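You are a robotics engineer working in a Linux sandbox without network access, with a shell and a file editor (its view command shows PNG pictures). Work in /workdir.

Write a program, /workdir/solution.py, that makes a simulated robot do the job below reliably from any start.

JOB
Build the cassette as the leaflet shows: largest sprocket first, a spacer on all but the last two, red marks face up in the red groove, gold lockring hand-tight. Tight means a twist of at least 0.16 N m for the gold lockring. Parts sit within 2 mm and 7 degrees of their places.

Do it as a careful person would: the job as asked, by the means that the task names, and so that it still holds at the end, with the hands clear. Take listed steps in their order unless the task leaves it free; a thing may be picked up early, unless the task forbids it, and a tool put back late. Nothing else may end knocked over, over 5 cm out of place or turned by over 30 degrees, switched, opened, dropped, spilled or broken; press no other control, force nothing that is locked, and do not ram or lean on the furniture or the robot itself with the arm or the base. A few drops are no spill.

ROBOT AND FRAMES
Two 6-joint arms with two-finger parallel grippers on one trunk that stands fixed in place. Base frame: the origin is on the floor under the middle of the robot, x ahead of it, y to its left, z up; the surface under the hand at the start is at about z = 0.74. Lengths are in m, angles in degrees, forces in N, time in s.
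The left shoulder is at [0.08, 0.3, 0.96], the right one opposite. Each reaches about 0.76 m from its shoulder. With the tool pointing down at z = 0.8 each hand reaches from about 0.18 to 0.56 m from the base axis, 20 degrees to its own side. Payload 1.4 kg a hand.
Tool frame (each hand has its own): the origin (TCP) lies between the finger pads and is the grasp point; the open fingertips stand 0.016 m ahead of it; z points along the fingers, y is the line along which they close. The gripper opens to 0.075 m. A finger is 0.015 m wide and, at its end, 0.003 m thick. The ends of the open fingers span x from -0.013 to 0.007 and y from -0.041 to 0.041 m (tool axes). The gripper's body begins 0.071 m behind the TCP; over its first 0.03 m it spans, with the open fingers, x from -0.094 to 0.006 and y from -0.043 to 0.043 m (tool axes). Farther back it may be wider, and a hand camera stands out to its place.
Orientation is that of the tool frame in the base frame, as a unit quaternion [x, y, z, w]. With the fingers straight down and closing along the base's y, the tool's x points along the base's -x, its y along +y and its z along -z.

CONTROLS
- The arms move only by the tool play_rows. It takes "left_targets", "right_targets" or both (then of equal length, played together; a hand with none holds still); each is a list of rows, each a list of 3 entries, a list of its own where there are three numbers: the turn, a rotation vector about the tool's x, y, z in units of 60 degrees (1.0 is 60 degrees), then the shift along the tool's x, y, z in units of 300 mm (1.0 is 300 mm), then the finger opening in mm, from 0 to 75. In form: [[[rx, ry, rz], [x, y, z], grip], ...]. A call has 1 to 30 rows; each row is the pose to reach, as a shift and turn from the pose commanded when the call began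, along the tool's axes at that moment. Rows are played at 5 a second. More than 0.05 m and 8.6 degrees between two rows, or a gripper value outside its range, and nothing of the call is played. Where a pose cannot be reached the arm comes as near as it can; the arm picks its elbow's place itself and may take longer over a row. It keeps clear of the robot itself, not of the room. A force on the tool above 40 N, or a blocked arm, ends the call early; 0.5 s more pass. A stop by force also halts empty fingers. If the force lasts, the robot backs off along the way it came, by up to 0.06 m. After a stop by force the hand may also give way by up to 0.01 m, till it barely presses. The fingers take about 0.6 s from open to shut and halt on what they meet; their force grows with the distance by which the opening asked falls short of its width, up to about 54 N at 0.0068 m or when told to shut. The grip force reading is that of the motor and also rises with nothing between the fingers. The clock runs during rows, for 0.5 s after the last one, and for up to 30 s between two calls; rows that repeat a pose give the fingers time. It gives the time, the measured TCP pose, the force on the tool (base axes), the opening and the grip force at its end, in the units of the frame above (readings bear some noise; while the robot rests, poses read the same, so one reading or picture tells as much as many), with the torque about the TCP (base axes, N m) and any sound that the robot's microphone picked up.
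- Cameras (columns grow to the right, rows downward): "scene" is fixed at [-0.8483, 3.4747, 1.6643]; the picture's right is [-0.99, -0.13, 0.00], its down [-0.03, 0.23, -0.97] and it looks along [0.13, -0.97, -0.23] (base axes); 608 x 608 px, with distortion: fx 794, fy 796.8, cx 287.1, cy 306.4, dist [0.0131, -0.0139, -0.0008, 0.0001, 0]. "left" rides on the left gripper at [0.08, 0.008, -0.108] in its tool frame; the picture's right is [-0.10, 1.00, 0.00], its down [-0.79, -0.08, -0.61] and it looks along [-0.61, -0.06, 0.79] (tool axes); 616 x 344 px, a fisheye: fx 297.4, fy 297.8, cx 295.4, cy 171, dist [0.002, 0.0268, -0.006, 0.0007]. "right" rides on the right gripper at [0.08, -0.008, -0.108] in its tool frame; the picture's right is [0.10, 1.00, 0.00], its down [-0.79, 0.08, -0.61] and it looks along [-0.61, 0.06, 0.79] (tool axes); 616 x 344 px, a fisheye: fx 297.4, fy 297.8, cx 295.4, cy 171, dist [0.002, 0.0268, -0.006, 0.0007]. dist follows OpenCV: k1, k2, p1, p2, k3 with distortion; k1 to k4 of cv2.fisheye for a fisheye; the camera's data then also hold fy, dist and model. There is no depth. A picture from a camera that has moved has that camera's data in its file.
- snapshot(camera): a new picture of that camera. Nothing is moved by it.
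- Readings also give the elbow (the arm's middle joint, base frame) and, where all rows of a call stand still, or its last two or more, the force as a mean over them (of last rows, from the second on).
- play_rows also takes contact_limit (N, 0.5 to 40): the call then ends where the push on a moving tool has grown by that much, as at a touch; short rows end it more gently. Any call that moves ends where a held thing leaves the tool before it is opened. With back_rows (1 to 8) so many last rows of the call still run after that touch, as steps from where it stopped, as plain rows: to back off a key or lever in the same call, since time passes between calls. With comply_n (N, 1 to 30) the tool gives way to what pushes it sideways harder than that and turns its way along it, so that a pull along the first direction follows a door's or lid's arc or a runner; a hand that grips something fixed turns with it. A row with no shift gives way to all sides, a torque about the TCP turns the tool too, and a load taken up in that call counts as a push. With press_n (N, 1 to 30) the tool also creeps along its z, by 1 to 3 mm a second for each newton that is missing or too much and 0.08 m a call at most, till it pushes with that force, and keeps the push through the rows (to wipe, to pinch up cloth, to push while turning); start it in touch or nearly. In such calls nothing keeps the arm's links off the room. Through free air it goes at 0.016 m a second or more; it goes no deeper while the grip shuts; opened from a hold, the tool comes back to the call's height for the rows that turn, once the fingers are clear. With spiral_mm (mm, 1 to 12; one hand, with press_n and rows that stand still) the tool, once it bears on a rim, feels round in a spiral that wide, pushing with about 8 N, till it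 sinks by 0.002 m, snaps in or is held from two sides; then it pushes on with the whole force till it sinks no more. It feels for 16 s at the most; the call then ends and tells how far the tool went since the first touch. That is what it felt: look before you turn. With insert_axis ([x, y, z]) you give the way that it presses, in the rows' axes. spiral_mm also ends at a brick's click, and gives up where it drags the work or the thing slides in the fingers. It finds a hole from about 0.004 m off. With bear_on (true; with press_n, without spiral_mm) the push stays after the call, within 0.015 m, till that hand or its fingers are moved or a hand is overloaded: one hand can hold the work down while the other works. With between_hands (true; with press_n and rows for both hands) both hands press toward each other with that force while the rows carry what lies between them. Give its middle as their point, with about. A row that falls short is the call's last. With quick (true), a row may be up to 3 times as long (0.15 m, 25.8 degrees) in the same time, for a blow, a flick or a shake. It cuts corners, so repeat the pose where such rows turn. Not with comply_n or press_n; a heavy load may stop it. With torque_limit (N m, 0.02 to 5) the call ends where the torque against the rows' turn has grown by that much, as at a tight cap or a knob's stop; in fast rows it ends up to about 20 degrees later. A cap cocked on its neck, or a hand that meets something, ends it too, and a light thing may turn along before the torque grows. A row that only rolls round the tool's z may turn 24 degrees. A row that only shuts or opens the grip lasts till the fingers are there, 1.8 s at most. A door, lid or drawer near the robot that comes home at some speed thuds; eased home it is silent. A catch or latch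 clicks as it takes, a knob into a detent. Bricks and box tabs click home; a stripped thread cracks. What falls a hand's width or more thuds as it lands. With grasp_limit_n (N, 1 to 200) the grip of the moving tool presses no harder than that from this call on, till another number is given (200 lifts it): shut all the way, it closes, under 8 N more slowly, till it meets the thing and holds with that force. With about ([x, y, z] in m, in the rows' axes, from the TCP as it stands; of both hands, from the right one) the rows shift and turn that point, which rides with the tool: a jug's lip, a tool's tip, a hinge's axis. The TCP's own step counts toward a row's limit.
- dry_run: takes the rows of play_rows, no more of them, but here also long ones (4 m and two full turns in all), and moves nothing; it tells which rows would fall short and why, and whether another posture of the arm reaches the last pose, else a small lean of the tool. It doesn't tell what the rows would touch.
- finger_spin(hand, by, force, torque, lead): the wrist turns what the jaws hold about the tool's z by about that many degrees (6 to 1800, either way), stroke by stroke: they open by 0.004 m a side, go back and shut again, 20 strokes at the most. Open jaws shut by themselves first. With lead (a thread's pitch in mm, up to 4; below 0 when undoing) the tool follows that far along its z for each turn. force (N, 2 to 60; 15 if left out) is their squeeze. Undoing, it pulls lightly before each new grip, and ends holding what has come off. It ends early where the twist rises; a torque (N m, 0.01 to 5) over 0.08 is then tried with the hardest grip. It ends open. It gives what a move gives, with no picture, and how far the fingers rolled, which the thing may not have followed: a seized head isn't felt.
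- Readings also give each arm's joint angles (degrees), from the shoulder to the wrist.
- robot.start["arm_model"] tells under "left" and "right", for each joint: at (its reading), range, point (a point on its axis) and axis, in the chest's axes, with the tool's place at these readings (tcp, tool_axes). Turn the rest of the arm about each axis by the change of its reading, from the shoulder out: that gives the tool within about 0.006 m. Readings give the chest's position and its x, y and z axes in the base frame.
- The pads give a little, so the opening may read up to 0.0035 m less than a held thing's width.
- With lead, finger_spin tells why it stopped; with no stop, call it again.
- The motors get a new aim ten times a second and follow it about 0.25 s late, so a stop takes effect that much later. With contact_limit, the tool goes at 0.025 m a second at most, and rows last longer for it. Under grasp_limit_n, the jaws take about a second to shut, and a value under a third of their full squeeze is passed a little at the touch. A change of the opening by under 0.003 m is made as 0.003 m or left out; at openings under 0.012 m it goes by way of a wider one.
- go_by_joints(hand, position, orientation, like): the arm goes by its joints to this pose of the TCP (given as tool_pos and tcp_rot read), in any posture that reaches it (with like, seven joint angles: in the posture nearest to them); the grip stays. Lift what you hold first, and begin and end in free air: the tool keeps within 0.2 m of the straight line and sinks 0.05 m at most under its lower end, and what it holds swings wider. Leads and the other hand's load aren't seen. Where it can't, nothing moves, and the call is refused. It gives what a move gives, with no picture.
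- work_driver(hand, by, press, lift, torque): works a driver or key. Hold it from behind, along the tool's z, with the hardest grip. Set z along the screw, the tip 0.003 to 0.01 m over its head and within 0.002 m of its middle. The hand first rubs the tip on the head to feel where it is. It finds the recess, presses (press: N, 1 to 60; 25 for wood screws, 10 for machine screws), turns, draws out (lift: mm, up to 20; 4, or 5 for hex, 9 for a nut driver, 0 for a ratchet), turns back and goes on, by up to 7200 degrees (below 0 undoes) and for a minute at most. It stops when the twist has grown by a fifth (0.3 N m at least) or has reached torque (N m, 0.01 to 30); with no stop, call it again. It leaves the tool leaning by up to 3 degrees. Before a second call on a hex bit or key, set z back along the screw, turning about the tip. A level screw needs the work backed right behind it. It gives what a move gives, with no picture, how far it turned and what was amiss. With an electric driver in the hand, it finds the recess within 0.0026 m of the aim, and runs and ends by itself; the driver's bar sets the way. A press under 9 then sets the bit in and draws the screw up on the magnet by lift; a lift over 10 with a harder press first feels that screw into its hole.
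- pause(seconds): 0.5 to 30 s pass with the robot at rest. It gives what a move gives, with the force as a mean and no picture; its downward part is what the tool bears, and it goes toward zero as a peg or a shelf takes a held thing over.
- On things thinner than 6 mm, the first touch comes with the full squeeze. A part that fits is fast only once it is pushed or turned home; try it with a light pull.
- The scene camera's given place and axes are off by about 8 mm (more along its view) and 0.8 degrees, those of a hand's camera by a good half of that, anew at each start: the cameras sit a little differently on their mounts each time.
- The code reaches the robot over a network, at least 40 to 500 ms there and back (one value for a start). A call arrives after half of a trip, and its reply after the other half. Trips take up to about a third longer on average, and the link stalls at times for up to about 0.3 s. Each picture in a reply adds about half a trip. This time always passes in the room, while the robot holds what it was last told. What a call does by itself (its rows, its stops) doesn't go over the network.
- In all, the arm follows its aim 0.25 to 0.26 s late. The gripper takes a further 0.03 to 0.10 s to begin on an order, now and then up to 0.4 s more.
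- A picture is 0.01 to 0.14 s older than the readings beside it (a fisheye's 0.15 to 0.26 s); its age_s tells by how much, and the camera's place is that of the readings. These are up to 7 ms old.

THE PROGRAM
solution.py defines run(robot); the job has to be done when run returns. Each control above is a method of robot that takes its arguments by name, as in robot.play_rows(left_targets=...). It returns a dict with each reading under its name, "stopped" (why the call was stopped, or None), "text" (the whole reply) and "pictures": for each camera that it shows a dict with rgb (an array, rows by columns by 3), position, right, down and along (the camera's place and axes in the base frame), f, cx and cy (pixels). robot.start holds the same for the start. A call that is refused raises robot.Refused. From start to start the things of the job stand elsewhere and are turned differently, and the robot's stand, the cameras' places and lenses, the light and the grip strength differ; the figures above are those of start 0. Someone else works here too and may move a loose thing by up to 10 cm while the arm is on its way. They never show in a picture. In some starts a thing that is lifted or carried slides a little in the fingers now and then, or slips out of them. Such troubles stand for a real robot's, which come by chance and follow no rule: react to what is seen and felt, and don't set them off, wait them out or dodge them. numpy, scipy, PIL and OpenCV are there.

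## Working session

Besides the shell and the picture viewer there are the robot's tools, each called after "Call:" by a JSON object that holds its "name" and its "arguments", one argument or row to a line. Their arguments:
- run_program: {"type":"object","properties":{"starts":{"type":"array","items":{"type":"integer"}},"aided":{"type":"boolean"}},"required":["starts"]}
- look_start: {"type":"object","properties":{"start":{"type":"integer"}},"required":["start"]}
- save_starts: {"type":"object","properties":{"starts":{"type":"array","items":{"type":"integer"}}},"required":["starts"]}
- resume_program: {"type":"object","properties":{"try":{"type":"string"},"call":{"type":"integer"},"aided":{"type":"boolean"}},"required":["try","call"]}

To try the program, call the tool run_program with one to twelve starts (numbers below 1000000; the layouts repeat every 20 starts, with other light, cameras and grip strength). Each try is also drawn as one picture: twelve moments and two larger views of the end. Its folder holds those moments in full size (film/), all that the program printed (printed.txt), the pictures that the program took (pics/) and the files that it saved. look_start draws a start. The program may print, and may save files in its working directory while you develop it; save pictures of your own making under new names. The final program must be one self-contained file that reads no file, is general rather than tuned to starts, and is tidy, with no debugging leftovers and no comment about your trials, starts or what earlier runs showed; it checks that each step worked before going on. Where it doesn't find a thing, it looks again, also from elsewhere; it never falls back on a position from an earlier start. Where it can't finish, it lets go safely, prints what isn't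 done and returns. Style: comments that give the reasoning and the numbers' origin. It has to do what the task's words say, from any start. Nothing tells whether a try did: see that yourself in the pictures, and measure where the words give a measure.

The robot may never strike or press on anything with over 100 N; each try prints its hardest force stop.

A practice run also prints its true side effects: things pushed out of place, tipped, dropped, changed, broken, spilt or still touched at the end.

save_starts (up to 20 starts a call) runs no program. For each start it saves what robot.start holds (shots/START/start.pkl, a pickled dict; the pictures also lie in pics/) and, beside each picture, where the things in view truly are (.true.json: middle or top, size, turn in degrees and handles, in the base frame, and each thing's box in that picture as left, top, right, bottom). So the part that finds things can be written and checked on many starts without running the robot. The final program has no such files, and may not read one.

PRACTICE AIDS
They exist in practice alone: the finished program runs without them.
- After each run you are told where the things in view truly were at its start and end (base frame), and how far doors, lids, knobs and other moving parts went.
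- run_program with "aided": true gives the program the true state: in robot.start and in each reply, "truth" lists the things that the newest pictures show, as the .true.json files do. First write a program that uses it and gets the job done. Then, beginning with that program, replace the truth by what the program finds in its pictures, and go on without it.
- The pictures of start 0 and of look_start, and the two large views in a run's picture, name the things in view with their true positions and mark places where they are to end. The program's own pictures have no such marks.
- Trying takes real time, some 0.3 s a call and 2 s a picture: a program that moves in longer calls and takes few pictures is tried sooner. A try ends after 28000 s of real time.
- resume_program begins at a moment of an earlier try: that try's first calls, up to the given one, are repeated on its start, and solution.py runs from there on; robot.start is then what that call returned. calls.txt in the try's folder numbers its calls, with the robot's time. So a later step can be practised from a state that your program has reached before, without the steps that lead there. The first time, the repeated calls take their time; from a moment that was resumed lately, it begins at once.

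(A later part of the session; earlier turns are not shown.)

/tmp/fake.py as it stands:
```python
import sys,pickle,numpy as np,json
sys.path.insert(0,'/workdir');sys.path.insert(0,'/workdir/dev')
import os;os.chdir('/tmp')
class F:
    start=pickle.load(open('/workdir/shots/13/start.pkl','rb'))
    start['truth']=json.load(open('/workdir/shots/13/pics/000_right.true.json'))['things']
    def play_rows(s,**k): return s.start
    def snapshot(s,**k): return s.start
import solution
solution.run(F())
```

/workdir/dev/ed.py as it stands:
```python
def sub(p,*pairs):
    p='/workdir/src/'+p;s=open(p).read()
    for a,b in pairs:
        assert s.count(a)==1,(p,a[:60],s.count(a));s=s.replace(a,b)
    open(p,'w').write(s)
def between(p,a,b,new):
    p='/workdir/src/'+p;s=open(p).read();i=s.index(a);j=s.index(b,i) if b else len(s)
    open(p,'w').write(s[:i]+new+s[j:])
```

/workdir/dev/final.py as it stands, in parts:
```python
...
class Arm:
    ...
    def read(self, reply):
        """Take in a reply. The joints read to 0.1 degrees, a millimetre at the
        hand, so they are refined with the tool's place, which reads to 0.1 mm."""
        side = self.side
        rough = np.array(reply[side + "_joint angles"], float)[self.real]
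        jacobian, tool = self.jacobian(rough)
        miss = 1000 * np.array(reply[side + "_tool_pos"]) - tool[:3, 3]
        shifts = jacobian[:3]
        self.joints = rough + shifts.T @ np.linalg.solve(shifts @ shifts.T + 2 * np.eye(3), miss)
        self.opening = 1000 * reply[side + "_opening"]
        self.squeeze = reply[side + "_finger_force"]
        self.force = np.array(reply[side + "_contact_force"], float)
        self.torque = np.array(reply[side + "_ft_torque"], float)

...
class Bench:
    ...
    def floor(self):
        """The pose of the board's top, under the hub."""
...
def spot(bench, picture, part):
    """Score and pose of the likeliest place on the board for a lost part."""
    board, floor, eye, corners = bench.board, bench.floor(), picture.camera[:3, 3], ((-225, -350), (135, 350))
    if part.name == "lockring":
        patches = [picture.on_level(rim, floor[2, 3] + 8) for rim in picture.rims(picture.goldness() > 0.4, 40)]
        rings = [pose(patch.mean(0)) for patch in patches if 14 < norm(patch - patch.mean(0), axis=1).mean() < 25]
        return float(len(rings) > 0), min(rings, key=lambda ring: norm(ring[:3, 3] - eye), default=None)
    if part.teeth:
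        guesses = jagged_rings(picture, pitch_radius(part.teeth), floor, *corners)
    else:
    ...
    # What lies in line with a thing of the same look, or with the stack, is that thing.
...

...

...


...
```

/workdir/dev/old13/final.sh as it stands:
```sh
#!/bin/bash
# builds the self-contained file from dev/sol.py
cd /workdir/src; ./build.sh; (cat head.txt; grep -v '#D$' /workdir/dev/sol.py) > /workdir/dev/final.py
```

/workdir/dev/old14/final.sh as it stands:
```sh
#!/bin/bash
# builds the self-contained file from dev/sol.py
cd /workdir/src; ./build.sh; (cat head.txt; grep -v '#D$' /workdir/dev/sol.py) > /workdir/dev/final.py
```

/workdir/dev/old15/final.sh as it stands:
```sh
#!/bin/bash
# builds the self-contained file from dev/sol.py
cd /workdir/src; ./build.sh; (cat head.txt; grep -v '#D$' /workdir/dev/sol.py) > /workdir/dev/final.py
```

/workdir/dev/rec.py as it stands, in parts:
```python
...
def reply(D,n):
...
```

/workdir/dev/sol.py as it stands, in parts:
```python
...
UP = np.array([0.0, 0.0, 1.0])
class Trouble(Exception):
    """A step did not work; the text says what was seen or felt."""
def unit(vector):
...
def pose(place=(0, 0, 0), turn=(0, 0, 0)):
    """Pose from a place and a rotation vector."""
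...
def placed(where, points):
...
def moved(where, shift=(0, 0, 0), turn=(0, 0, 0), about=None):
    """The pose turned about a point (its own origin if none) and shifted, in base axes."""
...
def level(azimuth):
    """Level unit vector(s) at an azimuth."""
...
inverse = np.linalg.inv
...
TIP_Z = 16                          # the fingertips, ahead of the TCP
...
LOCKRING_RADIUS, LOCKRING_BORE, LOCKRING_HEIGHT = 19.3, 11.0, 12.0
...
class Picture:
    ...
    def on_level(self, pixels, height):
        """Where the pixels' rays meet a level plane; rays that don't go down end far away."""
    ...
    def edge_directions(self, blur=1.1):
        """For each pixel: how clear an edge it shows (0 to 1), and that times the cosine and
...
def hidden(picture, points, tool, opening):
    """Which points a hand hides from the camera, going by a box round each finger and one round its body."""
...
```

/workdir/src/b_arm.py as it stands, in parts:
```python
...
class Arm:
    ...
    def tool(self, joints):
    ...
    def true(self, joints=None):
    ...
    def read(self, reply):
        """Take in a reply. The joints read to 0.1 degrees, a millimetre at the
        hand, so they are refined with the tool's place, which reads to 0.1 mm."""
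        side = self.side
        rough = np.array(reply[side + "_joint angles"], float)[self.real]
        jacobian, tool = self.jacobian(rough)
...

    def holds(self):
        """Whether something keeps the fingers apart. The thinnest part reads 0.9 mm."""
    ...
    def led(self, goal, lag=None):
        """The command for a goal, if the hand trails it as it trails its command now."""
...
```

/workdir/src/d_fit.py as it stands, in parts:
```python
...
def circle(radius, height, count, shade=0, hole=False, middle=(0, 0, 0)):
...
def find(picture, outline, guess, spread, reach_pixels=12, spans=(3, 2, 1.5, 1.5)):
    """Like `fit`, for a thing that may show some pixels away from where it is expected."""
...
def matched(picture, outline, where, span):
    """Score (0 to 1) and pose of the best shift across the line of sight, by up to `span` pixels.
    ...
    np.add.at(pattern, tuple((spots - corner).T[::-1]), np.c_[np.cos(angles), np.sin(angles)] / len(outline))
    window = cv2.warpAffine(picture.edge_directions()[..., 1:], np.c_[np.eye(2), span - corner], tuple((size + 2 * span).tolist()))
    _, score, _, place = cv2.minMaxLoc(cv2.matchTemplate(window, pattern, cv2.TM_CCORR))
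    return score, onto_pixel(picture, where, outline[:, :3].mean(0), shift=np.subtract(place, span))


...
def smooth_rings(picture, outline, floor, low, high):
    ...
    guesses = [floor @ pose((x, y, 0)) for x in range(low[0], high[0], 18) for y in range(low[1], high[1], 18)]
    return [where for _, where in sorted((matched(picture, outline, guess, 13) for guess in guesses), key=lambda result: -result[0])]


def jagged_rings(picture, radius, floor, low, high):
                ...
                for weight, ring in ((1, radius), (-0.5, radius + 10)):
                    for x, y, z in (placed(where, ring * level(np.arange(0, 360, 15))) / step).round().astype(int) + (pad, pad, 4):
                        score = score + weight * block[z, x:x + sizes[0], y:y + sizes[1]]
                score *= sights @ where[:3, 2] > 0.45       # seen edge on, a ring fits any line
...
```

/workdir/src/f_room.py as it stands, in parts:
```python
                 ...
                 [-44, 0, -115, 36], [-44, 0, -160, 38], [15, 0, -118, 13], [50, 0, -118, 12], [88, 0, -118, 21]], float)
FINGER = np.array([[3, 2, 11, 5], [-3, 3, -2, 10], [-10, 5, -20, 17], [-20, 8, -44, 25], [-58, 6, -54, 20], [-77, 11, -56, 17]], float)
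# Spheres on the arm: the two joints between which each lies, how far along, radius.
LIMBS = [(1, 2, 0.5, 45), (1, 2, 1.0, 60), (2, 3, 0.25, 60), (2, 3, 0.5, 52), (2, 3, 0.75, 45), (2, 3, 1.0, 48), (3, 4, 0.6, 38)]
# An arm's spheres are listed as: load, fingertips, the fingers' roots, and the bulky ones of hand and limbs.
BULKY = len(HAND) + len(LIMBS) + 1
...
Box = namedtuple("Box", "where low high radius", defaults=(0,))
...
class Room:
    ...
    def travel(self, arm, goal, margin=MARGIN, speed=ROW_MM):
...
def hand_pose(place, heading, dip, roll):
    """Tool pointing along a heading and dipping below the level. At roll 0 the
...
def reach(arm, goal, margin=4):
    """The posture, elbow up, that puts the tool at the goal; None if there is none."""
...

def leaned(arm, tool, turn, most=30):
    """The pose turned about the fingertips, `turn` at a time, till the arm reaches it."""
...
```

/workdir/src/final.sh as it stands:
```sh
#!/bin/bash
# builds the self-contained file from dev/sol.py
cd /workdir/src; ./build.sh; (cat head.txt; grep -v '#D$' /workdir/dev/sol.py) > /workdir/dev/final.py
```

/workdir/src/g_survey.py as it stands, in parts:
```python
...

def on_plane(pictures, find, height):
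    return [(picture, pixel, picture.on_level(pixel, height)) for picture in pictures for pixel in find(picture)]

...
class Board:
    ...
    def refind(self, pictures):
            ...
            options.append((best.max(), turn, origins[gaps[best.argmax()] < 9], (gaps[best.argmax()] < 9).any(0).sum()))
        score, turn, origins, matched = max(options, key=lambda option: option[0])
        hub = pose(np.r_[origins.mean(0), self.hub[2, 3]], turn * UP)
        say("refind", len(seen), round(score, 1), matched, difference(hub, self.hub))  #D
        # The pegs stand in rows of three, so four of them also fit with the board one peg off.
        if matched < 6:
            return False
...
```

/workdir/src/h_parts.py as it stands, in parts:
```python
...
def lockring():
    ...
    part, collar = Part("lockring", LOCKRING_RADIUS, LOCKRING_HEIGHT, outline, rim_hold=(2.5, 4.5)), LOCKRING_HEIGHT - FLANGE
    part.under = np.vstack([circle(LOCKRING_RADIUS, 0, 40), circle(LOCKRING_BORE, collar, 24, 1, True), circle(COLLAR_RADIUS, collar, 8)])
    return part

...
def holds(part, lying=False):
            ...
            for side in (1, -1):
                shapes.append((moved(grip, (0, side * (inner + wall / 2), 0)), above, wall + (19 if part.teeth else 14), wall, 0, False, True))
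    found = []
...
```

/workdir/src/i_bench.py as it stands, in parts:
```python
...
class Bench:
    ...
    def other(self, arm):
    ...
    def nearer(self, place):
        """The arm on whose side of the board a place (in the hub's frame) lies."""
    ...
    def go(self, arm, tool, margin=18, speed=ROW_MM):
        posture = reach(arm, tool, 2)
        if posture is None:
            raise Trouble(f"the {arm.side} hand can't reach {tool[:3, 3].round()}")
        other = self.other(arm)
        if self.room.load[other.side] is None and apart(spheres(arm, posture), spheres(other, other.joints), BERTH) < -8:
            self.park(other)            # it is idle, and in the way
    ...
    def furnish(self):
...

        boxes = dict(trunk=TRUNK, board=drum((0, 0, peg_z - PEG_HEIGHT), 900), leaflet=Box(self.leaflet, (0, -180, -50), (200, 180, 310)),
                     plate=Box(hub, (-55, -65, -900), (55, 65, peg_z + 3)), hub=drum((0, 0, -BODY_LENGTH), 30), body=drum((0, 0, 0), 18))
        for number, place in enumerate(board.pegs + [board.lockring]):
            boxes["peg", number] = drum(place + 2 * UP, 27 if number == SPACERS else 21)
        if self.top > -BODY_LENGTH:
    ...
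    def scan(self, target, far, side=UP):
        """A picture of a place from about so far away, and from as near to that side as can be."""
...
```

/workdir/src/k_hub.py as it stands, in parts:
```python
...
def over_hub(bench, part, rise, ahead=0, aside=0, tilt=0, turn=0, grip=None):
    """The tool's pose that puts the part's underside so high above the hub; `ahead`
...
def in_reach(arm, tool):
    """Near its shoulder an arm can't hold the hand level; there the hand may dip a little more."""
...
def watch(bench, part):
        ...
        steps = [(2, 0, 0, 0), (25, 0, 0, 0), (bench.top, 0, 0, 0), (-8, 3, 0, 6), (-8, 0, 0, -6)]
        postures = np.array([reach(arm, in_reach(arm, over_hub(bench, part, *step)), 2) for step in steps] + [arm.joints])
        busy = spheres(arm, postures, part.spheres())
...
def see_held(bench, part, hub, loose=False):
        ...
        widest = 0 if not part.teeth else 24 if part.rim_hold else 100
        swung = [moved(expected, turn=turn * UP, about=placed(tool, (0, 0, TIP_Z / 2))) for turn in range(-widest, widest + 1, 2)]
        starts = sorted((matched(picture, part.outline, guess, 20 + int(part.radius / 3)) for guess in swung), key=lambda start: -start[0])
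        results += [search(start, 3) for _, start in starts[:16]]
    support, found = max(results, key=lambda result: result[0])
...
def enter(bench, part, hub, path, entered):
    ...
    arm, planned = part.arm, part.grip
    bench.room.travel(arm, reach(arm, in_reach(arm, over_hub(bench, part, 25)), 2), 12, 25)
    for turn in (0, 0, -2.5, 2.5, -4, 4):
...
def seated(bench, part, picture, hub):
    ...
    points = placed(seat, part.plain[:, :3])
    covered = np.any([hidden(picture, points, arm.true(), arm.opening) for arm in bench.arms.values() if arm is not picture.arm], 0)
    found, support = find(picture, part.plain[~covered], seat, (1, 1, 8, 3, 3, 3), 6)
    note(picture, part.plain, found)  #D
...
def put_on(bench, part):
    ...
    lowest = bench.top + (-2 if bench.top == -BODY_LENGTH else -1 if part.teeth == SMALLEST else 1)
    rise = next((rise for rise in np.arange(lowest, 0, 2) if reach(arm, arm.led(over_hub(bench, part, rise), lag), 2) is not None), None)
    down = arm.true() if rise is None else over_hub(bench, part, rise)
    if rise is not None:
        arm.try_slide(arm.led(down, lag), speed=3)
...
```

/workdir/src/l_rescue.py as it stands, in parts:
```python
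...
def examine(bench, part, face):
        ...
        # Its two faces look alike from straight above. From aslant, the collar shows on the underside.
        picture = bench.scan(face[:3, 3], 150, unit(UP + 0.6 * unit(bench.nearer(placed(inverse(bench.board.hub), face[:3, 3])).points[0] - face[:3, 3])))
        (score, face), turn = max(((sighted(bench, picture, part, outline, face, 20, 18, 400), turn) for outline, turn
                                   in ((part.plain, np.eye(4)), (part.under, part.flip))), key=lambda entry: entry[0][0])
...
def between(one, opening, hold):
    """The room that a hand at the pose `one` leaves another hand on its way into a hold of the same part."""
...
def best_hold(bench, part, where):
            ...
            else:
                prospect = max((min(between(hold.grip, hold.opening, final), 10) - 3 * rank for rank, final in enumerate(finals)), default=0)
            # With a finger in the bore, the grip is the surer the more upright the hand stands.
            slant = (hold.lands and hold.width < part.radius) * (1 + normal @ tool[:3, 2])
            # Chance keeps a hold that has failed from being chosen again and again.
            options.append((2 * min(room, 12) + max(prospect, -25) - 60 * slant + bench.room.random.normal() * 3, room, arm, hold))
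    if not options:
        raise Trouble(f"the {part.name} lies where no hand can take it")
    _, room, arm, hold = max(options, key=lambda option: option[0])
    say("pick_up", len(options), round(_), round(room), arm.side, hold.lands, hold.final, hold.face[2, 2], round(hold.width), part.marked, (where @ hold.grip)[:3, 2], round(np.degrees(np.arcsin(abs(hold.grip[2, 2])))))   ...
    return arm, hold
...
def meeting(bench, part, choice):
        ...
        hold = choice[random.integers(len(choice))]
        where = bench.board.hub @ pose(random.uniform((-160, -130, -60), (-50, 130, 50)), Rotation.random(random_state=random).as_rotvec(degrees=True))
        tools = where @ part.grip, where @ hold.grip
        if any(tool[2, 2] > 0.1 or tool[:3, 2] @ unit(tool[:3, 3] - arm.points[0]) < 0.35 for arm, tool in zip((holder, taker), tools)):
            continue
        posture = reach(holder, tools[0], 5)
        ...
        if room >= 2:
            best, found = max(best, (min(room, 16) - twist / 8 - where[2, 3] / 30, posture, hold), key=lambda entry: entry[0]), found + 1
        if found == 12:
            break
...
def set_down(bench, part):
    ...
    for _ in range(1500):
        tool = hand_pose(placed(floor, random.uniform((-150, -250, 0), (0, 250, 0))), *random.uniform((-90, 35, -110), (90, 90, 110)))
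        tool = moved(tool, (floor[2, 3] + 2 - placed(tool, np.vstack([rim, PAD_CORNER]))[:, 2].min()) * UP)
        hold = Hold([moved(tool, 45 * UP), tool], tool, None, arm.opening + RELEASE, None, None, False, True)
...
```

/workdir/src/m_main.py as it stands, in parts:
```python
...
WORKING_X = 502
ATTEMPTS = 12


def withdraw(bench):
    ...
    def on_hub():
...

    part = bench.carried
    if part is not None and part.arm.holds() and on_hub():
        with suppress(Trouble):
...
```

```bash
cd /workdir && PYTHONPATH=/workdir/dev python - <<'E'
from ed import *
sub('b_arm.py',
 ("        side = self.side\n        rough =", "        side, self.reply = self.side, reply\n        rough ="))
sub('d_fit.py',
 ("    window = cv2.warpAffine(picture.edge_directions()[..., 1:], np.c_[np.eye(2), span - corner], tuple((size + 2 * span).tolist()))\n",
  "    window = cv2.warpAffine(picture.edge_directions()[..., 1:], np.c_[np.eye(2), span - corner],\n                            tuple((size + 2 * span).tolist()))\n"),
 ("    return [where for _, where in sorted((matched(picture, outline, guess, 13) for guess in guesses), key=lambda result: -result[0])]\n",
  "    results = [matched(picture, outline, guess, 13) for guess in guesses]\n    return [where for _, where in sorted(results, key=lambda result: -result[0])]\n"),
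 ("                    for x, y, z in (placed(where, ring * level(np.arange(0, 360, 15))) / step).round().astype(int) + (pad, pad, 4):\n",
  "                    points = placed(where, ring * level(np.arange(0, 360, 15)))\n                    for x, y, z in (points / step).round().astype(int) + (pad, pad, 4):\n"))
sub('f_room.py',
 ("[-20, 8, -44, 25], [-58, 6, -54, 20]", "[-20, 8, -44, 25],\n                   [-58, 6, -54, 20]"),
 ("(2, 3, 0.75, 45), (2, 3, 1.0, 48)", "(2, 3, 0.75, 45),\n         (2, 3, 1.0, 48)"),
 ("def leaned(arm, tool, turn, most=30):",
  'def posture_for(arm, tool):\n    posture = reach(arm, tool, 2)\n    if posture is None:\n        raise Trouble(f"the {arm.side} hand can\'t reach {tool[:3, 3].round()}")\n    return posture\n\n\ndef leaned(arm, tool, turn, most=30):'))
sub('g_survey.py',
 ("score, turn, origins, matched = max(", "score, turn, origins, count = max("),
 ("round(score, 1), matched, diff", "round(score, 1), count, diff"),
 ("        if matched < 6:", "        if count < 6:"),
 ("def on_plane(pictures, find, height):\n    return [(picture, pixel, picture.on_level(pixel, height)) for picture in pictures for pixel in find(picture)]",
  "def on_plane(pictures, spots, height):\n    return [(picture, pixel, picture.on_level(pixel, height)) for picture in pictures for pixel in spots(picture)]"))
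sub('h_parts.py',
 ("circle(LOCKRING_BORE, collar, 24, 1, True), circle(COLLAR", "circle(LOCKRING_BORE, collar, 24, 1, True),\n                            circle(COLLAR"),
 ("                shapes.append((moved(grip, (0, side * (inner + wall / 2), 0)), above, wall + (19 if part.teeth else 14), wall, 0, False, True))",
  "                astride = moved(grip, (0, side * (inner + wall / 2), 0))\n                shapes.append((astride, above, wall + (19 if part.teeth else 14), wall, 0, False, True))"))
sub('i_bench.py',
 ("900), leaflet=Box(self.leaflet, (0, -180, -50), (200, 180, 310)),\n                     plate=Box(hub, (-55, -65, -900), (55, 65, peg_z + 3)), hub=",
  "900),\n                     leaflet=Box(self.leaflet, (0, -180, -50), (200, 180, 310)),\n                     plate=Box(hub, (-55, -65, -900), (55, 65, peg_z + 3)),\n                     hub="),
 ('        posture = reach(arm, tool, 2)\n        if posture is None:\n            raise Trouble(f"the {arm.side} hand can\'t reach {tool[:3, 3].round()}")\n        other = self.other(arm)\n',
  '        posture, other = posture_for(arm, tool), self.other(arm)\n'))
sub('k_hub.py',
 ("postures = np.array([reach(arm, in_reach(arm, over_hub(bench, part, *step)), 2) for step in steps] + [arm.joints])",
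  "postures = np.array([posture_for(arm, in_reach(arm, over_hub(bench, part, *step))) for step in steps] + [arm.joints])"),
 ("bench.room.travel(arm, reach(arm, in_reach(arm, over_hub(bench, part, 25)), 2), 12, 25)",
  "bench.room.travel(arm, posture_for(arm, in_reach(arm, over_hub(bench, part, 25))), 12, 25)"),
 ("        swung = [moved(expected, turn=turn * UP, about=placed(tool, (0, 0, TIP_Z / 2))) for turn in range(-widest, widest + 1, 2)]\n        starts = sorted((matched(picture, part.outline, guess, 20 + int(part.radius / 3)) for guess in swung), key=lambda start: -start[0])\n",
  "        pads, span = placed(tool, (0, 0, TIP_Z / 2)), 20 + int(part.radius / 3)\n        swung = [moved(expected, turn=turn * UP, about=pads) for turn in range(-widest, widest + 1, 2)]\n        starts = sorted((matched(picture, part.outline, guess, span) for guess in swung), key=lambda start: -start[0])\n"),
 ("    covered = np.any([hidden(picture, points, arm.true(), arm.opening) for arm in bench.arms.values() if arm is not picture.arm], 0)\n",
  "    other = bench.other(picture.arm)\n    covered = hidden(picture, points, other.true(), other.opening)\n"),
 ("    rise = next((rise for rise in np.arange(lowest, 0, 2) if reach(arm, arm.led(over_hub(bench, part, rise), lag), 2) is not None), None)\n",
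  "    rise = next((rise for rise in np.arange(lowest, 0, 2)\n                 if reach(arm, arm.led(over_hub(bench, part, rise), lag), 2) is not None), None)\n"))
sub('l_rescue.py',
 ("        picture = bench.scan(face[:3, 3], 150, unit(UP + 0.6 * unit(bench.nearer(placed(inverse(bench.board.hub), face[:3, 3])).points[0] - face[:3, 3])))\n",
  "        shoulder = bench.nearer(placed(inverse(bench.board.hub), face[:3, 3])).points[0]\n        picture = bench.scan(face[:3, 3], 150, unit(UP + 0.6 * unit(shoulder - face[:3, 3])))\n"),
 ("                prospect = max((min(between(hold.grip, hold.opening, final), 10) - 3 * rank for rank, final in enumerate(finals)), default=0)",
  "                prospect = max((min(between(hold.grip, hold.opening, final), 10) - 3 * rank\n                                for rank, final in enumerate(finals)), default=0)"),
 ("            options.append((2 * min(room, 12) + max(prospect, -25) - 60 * slant + bench.room.random.normal() * 3, room, arm, hold))",
  "            chance = 3 * bench.room.random.normal()\n            options.append((2 * min(room, 12) + max(prospect, -25) - 60 * slant + chance, arm, hold))"),
 ("    _, room, arm, hold = max(options", "    _, arm, hold = max(options"),
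 ("round(_), round(room), arm.side", "round(_), arm.side"),
 ("        where = bench.board.hub @ pose(random.uniform((-160, -130, -60), (-50, 130, 50)), Rotation.random(random_state=random).as_rotvec(degrees=True))\n",
  "        place = random.uniform((-160, -130, -60), (-50, 130, 50))\n        where = bench.board.hub @ pose(place, Rotation.random(random_state=random).as_rotvec(degrees=True))\n"),
 ("        if any(tool[2, 2] > 0.1 or tool[:3, 2] @ unit(tool[:3, 3] - arm.points[0]) < 0.35 for arm, tool in zip((holder, taker), tools)):\n",
  "        # A hand that points up, or not away from its shoulder, is out of reach for certain.\n        if any(tool[2, 2] > 0.1 or tool[:3, 2] @ unit(tool[:3, 3] - arm.points[0]) < 0.35\n               for arm, tool in zip((holder, taker), tools)):\n"),
 ("            best, found = max(best, (min(room, 16) - twist / 8 - where[2, 3] / 30, posture, hold), key=lambda entry: entry[0]), found + 1\n",
  "            best = max(best, (min(room, 16) - twist / 8 - where[2, 3] / 30, posture, hold), key=lambda entry: entry[0])\n            found += 1\n"),
 ("        tool = hand_pose(placed(floor, random.uniform((-150, -250, 0), (0, 250, 0))), *random.uniform((-90, 35, -110), (90, 90, 110)))\n",
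  "        place = placed(floor, random.uniform((-150, -250, 0), (0, 250, 0)))\n        tool = hand_pose(place, *random.uniform((-90, 35, -110), (90, 90, 110)))\n"))
sub('l_rescue.py',("A hand that points up, or not away from its shoulder, is out of reach for certain.","Hands that point up, or not away from their shoulders, aren't worth solving for."))
sub('m_main.py',
 ("ATTEMPTS = 12\n", "ATTEMPTS = 20                       # for each part; a fallen one may need several to be picked up and passed on\n"),
 ("    part = bench.carried\n    if part is not None and part.arm.holds() and on_hub():",
  "    # A part may have slipped from one hand while the other moved, so both take in the newest readings.\n    newest = max((arm.reply for arm in bench.arms.values()), key=lambda reply: reply[\"time\"])\n    for arm in bench.arms.values():\n        arm.read(newest)\n    part = bench.carried\n    if part is not None and part.arm.holds() and on_hub():"))
E
grep -n "score" src/g_survey.py; sed -n 1,40p dev/fake.py; grep -n "def freeze" -A14 dev/rec.py
```

```text
209:        score, turn, origins, count = max(options, key=lambda option: option[0])
211:        say("refind", len(seen), round(score, 1), count, difference(hub, self.hub))  #D
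"""Kinematic stand-in robot for offline checks of loops and row limits."""
import sys,pickle,json,os,numpy as np
sys.path[:0]=['/workdir','/workdir/dev']
from sol import *
class Fake:
    class Refused(Exception):pass
    def __init__(s,n=13):
        s.start=pickle.load(open(f'/workdir/shots/{n}/start.pkl','rb'));s.A={h:Arm(s,h) for h in('left','right')};s.cmd={h:a.tool(a.joints) for h,a in s.A.items()};s.g=dict(left=75,right=75)
    def rep(s):
        s.start['text']=''
        r=dict(s.start);r['pictures']={}
        for h,a in s.A.items():
            q=np.zeros(7);q[a.real]=a.joints;r[h+'_joint angles']=q.round(1).tolist();r[h+'_tool_pos']=(a.tool(a.joints)[:3,3]/1000).round(4).tolist();r[h+'_opening']=s.g[h]/1000
        return r
    def put(s,h,T):
        q=s.A[h].solve(T,margin=-3);assert q is not None,'unreachable';s.A[h].joints=q;s.cmd[h]=T
    def play_rows(s,**k):
        for h in s.A:
            rows=k.get(h+'_targets');T0=s.cmd[h]
            if rows:
                assert len(rows)<=30
                for r,t,g in rows:
                    T=T0@pose(np.array(t)*300,np.array(r)*60);d=difference(T,s.cmd[h]);assert norm(d[:3])<=50 and norm(d[3:])<=8.6,d;s.put(h,T);s.g[h]=g
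        return s.rep()
    def go_by_joints(s,hand,position,orientation,like=None):
        T=pose(np.array(position)*1000,Rotation.from_quat(orientation).as_rotvec(degrees=True));s.put(hand,T);return s.rep()
    def dry_run(s,**k):return dict(text='ok',pictures={},stopped=None)
    def pause(s,**k):return s.rep()
    def snapshot(s,camera):
        a=s.A[camera];p=dict(s.start['pictures'][camera]);C=a.tool(a.joints)@a.given_mount;p.update(position=C[:3,3]/1000,right=C[:3,0],down=C[:3,1],along=C[:3,2]);return dict(pictures={camera:p},stopped=None,text='')
if __name__=='__main__':
    os.chdir('/tmp');import solution;solution.run(Fake(int(sys.argv[1]) if len(sys.argv)>1 else 13))
50:def freeze(r,obj,tag):
51-    """pickle obj (without the robot / picture pixels) into the notes"""
52-    import io
53-    class Pk(pickle.Pickler):
54-        def persistent_id(s,o):
55-            if o is r:return 'robot'
56-            if isinstance(o,np.ndarray) and o.size>100000:return 'big'
57-    b=io.BytesIO();Pk(b).dump(obj);r.note('state',tag=tag,data=b.getvalue());r.say('STATE',tag)
58-def thaw(r,run,tag):
59-    import io
60-    D=load(run);n=[n for n in D['notes'] if n['kind']=='state' and n['tag']==tag][-1]
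61-    class Up(pickle.Unpickler):
62-        def persistent_load(s,p):return r if p=='robot' else None
63-    if hasattr(r,'base'):r.base=n['n']
64-    return Up(io.BytesIO(n['data'])).load()
```

```bash
cd /workdir && PYTHONPATH=/workdir/dev python - <<'E'
from ed import *
s=open('/workdir/src/g_survey.py').read()
if "score, turn, origins, count" in s:
    sub('g_survey.py',("score, turn, origins, count = max(","_, turn, origins, count = max("),("round(score, 1), count","round(_, 1), count"))
p='/workdir/dev/fake.py';s=open(p).read()
if "s.t=" not in s:
    s=s.replace("r=dict(s.start);r['pictures']={}","r=dict(s.start);r['pictures']={};s.t=r['time']=getattr(s,'t',0)+1");open(p,'w').write(s)
E
src/final.sh && diff <(cd dev/old15 && cat [a-z]_*.py | grep -v '#D$') <(cd src && cat [a-z]_*.py | grep -v '#D$') | grep '^>' | cut -c1-150; awk 'length>128 {print FNR": "length}' dev/final.py | tr '\n' ' '; cp dev/final.py solution.py; (timeout 280 python dev/fake2.py A 2>&1 | tail -3) & (timeout 280 python dev/fake2.py D 2>&1 | tail -3); wait
```

```text
>         side, self.reply = self.side, reply
>     window = cv2.warpAffine(picture.edge_directions()[..., 1:], np.c_[np.eye(2), span - corner],
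>                             tuple((size + 2 * span).tolist()))
>     results = [matched(picture, outline, guess, 13) for guess in guesses]
>     return [where for _, where in sorted(results, key=lambda result: -result[0])]
>                     points = placed(where, ring * level(np.arange(0, 360, 15)))
>                     for x, y, z in (points / step).round().astype(int) + (pad, pad, 4):
> FINGER = np.array([[3, 2, 11, 5], [-3, 3, -2, 10], [-10, 5, -20, 17], [-20, 8, -44, 25],
>                    [-58, 6, -54, 20], [-77, 11, -56, 17]], float)
> LIMBS = [(1, 2, 0.5, 45), (1, 2, 1.0, 60), (2, 3, 0.25, 60), (2, 3, 0.5, 52), (2, 3, 0.75, 45),
>          (2, 3, 1.0, 48), (3, 4, 0.6, 38)]
> def posture_for(arm, tool):
>     posture = reach(arm, tool, 2)
>     if posture is None:
>         raise Trouble(f"the {arm.side} hand can't reach {tool[:3, 3].round()}")
>     return posture
> 
> 
> def on_plane(pictures, spots, height):
>     return [(picture, pixel, picture.on_level(pixel, height)) for picture in pictures for pixel in spots(picture)]
>         _, turn, origins, count = max(options, key=lambda option: option[0])
>         if count < 6:
>     part.under = np.vstack([circle(LOCKRING_RADIUS, 0, 40), circle(LOCKRING_BORE, collar, 24, 1, True),
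>                             circle(COLLAR_RADIUS, collar, 8)])
>                 astride = moved(grip, (0, side * (inner + wall / 2), 0))
>                 shapes.append((astride, above, wall + (19 if part.teeth else 14), wall, 0, False, True))
>         posture, other = posture_for(arm, tool), self.other(arm)
>         boxes = dict(trunk=TRUNK, board=drum((0, 0, peg_z - PEG_HEIGHT), 900),
>                      leaflet=Box(self.leaflet, (0, -180, -50), (200, 180, 310)),
>                      plate=Box(hub, (-55, -65, -900), (55, 65, peg_z + 3)),
>                      hub=drum((0, 0, -BODY_LENGTH), 30), body=drum((0, 0, 0), 18))
>         postures = np.array([posture_for(arm, in_reach(arm, over_hub(bench, part, *step))) for step in steps] + [arm.joints])
>         pads, span = placed(tool, (0, 0, TIP_Z / 2)), 20 + int(part.radius / 3)
>         swung = [moved(expected, turn=turn * UP, about=pads) for turn in range(-widest, widest + 1, 2)]
>         starts = sorted((matched(picture, part.outline, guess, span) for guess in swung), key=lambda start: -start[0])
>     bench.room.travel(arm, posture_for(arm, in_reach(arm, over_hub(bench, part, 25))), 12, 25)
>     other = bench.other(picture.arm)
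>     covered = hidden(picture, points, other.true(), other.opening)
>     rise = next((rise for rise in np.arange(lowest, 0, 2)
>                  if reach(arm, arm.led(over_hub(bench, part, rise), lag), 2) is not None), None)
>         shoulder = bench.nearer(placed(inverse(bench.board.hub), face[:3, 3])).points[0]
>         picture = bench.scan(face[:3, 3], 150, unit(UP + 0.6 * unit(shoulder - face[:3, 3])))
>                 prospect = max((min(between(hold.grip, hold.opening, final), 10) - 3 * rank
>                                 for rank, final in enumerate(finals)), default=0)
>             chance = 3 * bench.room.random.normal()
>             options.append((2 * min(room, 12) + max(prospect, -25) - 60 * slant + chance, arm, hold))
>     _, arm, hold = max(options, key=lambda option: option[0])
>         place = random.uniform((-160, -130, -60), (-50, 130, 50))
>         where = bench.board.hub @ pose(place, Rotation.random(random_state=random).as_rotvec(degrees=True))
>         # Hands that point up, or not away from their shoulders, aren't worth solving for.
>         if any(tool[2, 2] > 0.1 or tool[:3, 2] @ unit(tool[:3, 3] - arm.points[0]) < 0.35
>                for arm, tool in zip((holder, taker), tools)):
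>             best = max(best, (min(room, 16) - twist / 8 - where[2, 3] / 30, posture, hold), key=lambda entry: entry[0])
>             found += 1
>         place = placed(floor, random.uniform((-150, -250, 0), (0, 250, 0)))
>         tool = hand_pose(place, *random.uniform((-90, 35, -110), (90, 90, 110)))
> ATTEMPTS = 20                       # for each part; a fallen one may need several to be picked up and passed on
>     # A part may have slipped from one hand while the other moved, so both take in the newest readings.
>     newest = max((arm.reply for arm in bench.arms.values()), key=lambda reply: reply["time"])
>     for arm in bench.arms.values():
>         arm.read(newest)
The cassette is built and its lockring is tight.
The cassette is built and its lockring is tight.
```

```bash
cd /workdir && cat > dev/names.py <<'E'
import ast,builtins,symtable,sys
src=open(sys.argv[1]).read();top=symtable.symtable(src,'f','exec')
G={s.get_name() for s in top.get_symbols() if s.is_assigned() or s.is_imported() or s.is_namespace()}
used=set()
def walk(t):
    for s in t.get_symbols():
        if s.is_referenced() and (s.is_global() or t is top):
            used.add(s.get_name())
            if s.get_name() not in G and not hasattr(builtins,s.get_name()):print('UNDEFINED',t.get_name(),s.get_name())
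    for c in t.get_children():walk(c)
walk(top);print('unused globals',G-used)
tree=ast.parse(src)
for f in ast.walk(tree):
    if isinstance(f,ast.FunctionDef):
        st={n.id for n in ast.walk(f) if isinstance(n,ast.Name) and isinstance(n.ctx,ast.Store)}|{a.arg for a in f.args.args}
        ld={n.id for n in ast.walk(f) if isinstance(n,ast.Name) and isinstance(n.ctx,ast.Load)}
        if st-ld-{'_','self'}:print('unused in',f.name,st-ld-{'_','self'})
at_s={n.attr for n in ast.walk(tree) if isinstance(n,ast.Attribute) and isinstance(n.ctx,ast.Store)}
at_l={n.attr for n in ast.walk(tree) if isinstance(n,ast.Attribute) and isinstance(n.ctx,ast.Load)}
meth={m.name for c in ast.walk(tree) if isinstance(c,ast.ClassDef) for m in c.body if isinstance(m,ast.FunctionDef)}
print('unused attrs',at_s-at_l,'methods',meth-at_l)
E
python dev/names.py solution.py; grep -n -i -E "open\(|import os|pickle|truth|say\(|DEV|note\(|start [0-9]|trial|run [0-9]" solution.py; sed -n 1,30p dev/fake5.py | cut -c1-220; (timeout 280 python dev/fake2.py B 2>&1 | tail -3) & (timeout 280 python dev/fake2.py C 2>&1 | tail -3); wait
```

```text
unused globals {'run'}
unused in spot {'board'}
unused attrs {'force'} methods {'__init__'}
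"""offline geometry test of pick_up / hand_over: fake5.py LAYOUT seed count [teeth list]"""
import sys,os,time;sys.path[:0]=['/workdir','/workdir/dev']
from fake import *;import sol
from dbg import LAY,RACK
np.set_printoptions(suppress=True,linewidth=220,precision=2)
L=sys.argv[1];H=np.r_[LAY[L],0.];H[0]=502;rng=np.random.default_rng(int(sys.argv[2]));V=os.environ.get('V')
def init(s,A=None,P=None):
    s.hub=pose(H+(0,0,919));s.marks={t:np.array([x,y,z+20.7-919]) for t,(x,y,z) in RACK.items()};s.lockring=np.array([-145,-42,768-919.]);s.triangle=np.array([-40,0,-151.])
    s.pegs=[np.array([x,y,-153.5]) for x,y in[(x,y) for x in(-155,-80,-5) for y in(122,-122)]+[(-145,42)]]
sol.Board.__init__=init;sol.Board.see_hub=lambda s,p:s.hub
sol.sighted=lambda b,p,part,f,*a:(1.,f);sol.with_mark=lambda p,part,f:None
ap=sol.approach
def ap2(b,a,part,w,h,span):
    a.grip=h.opening;b.go(a,w@h.steps[0],12);Wd[a.side]=h.width
    if h.face[2,2]>0:part.marked=True
    return w
sol.approach=ap2
if V:sol.say=print
Wd=dict(left=0,right=0)
for it in range(int(sys.argv[3])):
    F=Fake(13);rep=F.rep
    def rep2(F=F,rep=rep):
        r=rep()
        for h in F.g:r[h+'_opening']=max(F.g[h],Wd[h])/1000;r[h+'_finger_force']=30*(Wd[h]>F.g[h])
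        return r
    F.rep=rep2;Wd.update(left=0,right=0)
    b=sol.Bench(F);b.board=sol.Board();b.leaflet=b.board.hub@pose(LEAFLET_FOOT,(0,29,0))
    t=int(rng.choice(eval(sys.argv[4]) if len(sys.argv)>4 else RACKED+(12,)));part=sprocket(t) if t>1 else (spacer,lockring)[t]()
    b.racked={n for n in RACKED if n<t};b.top=-35+4.8*len([n for n in RACKED if n>t]);b.furnish()
    for a in b.arms.values():a.slide(moved(a.true(),(-40,0,90)),speed=30);b.park(a)
The cassette is built and its lockring is tight.
The cassette is built and its lockring is tight.
```

```bash
cd /workdir && grep -n "\.force\b" src/*.py | cut -c1-120; PYTHONPATH=/workdir/dev python - <<'E'
from ed import *
sub('l_rescue.py',("    board, floor, eye, corners = bench.board, bench.floor(), picture.camera[:3, 3], ((-225, -350), (135, 350))",
 "    floor, eye = bench.floor(), picture.camera[:3, 3]\n    corners = (-225, -350), (135, 350)          # the board is 300 by 650 mm; a part may hang over its edge"))
sub('b_arm.py',('        self.force = np.array(reply[side + "_contact_force"], float)\n','        self.force = np.array(reply[side + "_contact_force"], float)  #D\n'))
E
grep -n "def spot" -A22 src/l_rescue.py | grep -n "board" ; src/final.sh; cp dev/final.py solution.py; python dev/names.py solution.py; sed -n 30,60p dev/fake5.py | cut -c1-220; sed -i 's/sol.sighted=lambda b,p,part,f,\*a:(1.,f)/sol.sighted=lambda b,p,part,o,f,*a:(1.,f)/' dev/fake5.py; (timeout 250 python dev/fake5.py D 1 6 2>&1 | tail -8) & (timeout 280 python dev/fake2.py C 2>&1 | tail -3); wait
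```

```text
src/b_arm.py:125:        self.force = np.array(reply[side + "_contact_force"], float)
src/i_bench.py:188:            say("shift", round(aim), [(round(forces[arm], 1), difference(arm.true(), starts[arm]).rou
src/j_picks.py:52:    say("lifted", arm.opening, arm.force, difference(arm.true(), held)[2])  #D
src/j_picks.py:89:        say("lifted", arm.opening, arm.squeeze, difference(arm.true(), tool)[2], arm.force)  #D
src/k_hub.py:92:    say("held", difference(inverse(hub) @ found, pose((0, 0, part.thickness))), round(support, 2), "kin"
src/k_hub.py:121:        say("raised", above_hub(bench, part), arm.force)  #D
src/k_hub.py:165:    say("down", above_hub(bench, part)[2].round(1), "aim", round(lowest, 1), rise, arm.force, arm.torqu
src/k_hub.py:210:        say("pulled", difference(arm.true(), turned), arm.force)  #D
src/k_hub.py:240:        say("touch", difference(arm.true(), self.top), round(self.turned), arm.force, arm.lag())  #D
src/k_hub.py:268:            say("twist", arm.torque, arm.force, difference(before, arm.true())[5].round(1), arm.opening
2:27-    """Score and pose of the likeliest place on the board for a lost part."""
4:29-    corners = (-225, -350), (135, 350)          # the board is 300 by 650 mm; a part may hang over its edge
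unused globals {'run'}
unused attrs set() methods {'__init__'}
    for a in b.arms.values():a.slide(moved(a.true(),(-40,0,90)),speed=30);b.park(a)
    for _ in range(1000):
        tilt=rng.choice([0,0,0,8,15,25,45]) if t>12 else 0;down=rng.random()<.5 and t!=0
        w=b.floor()@pose(np.r_[rng.uniform((-170,-290),(70,290)),1.8+part.radius*np.sin(np.radians(tilt))],tilt*level(rng.uniform(0,360)))@pose(turn=rng.uniform(0,360)*UP)
        if t==1:w=moved(w,3*UP if down else 10*UP)
        if t==12:w=moved(w,3*UP)
        pts=placed(w,np.vstack([r*level(np.arange(0,360,10)) for r in np.arange(0,part.radius+4,4)]));bx=b.room.boxes.pop('board');g=b.room.from_boxes((pts,np.zeros(len(pts)))).min();b.room.boxes['board']=bx
        if g>.01:break
    if down:w=w@part.flip;part.marked=not part.teeth
    t0=time.time();log=[]
    try:
        pick_up(b,part,w);log.append(f'{part.arm.side[0]} {time.time()-t0:.0f}s')
        for _ in range(4):
            if not part.ready:hand_over(b,part);log.append(f'{part.arm.side[0]} {time.time()-t0:.0f}s')
        if part.ready:
            watch(b,part);b.go(part.arm,in_reach(part.arm,over_hub(b,part,25)),12);log.append(f'ok {azimuth(part.grip[:3,2]):.0f} {norm(difference(part.grip,usual_grip(b,part.arm,part))[3:]):.0f}')
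        if it%4==0:set_down(b,part);log.append('down')
    except Trouble as e:
        log.append('TROUBLE '+str(e))
    print(t,'down' if down else 'up',tilt,np.round(w[:2,3]-H[:2]),log,flush=True)
The cassette is built and its lockring is tight.
21 down 25 [  19. -115.] ['r 4s', 'l 5s', 'r 7s', 'ok 60 180', 'down']
21 up 45 [ -12. -148.] ['r 4s', 'l 6s', 'ok 0 180']
14 down 45 [  27. -195.] ['r 3s', 'l 4s', 'ok -15 15']
14 up 0 [-18. 180.] ['l 4s', 'r 6s', 'ok 60 180']
21 up 45 [-112. -141.] ['l 2s', 'r 3s', 'ok 0 0', 'down']
28 up 15 [61. 85.] ['l 3s', 'r 5s', 'ok -0 0']
```

```bash
cd /workdir && cp solution.py dev/solution_034.py
wc -l solution.py
```

```text
2519 solution.py
```

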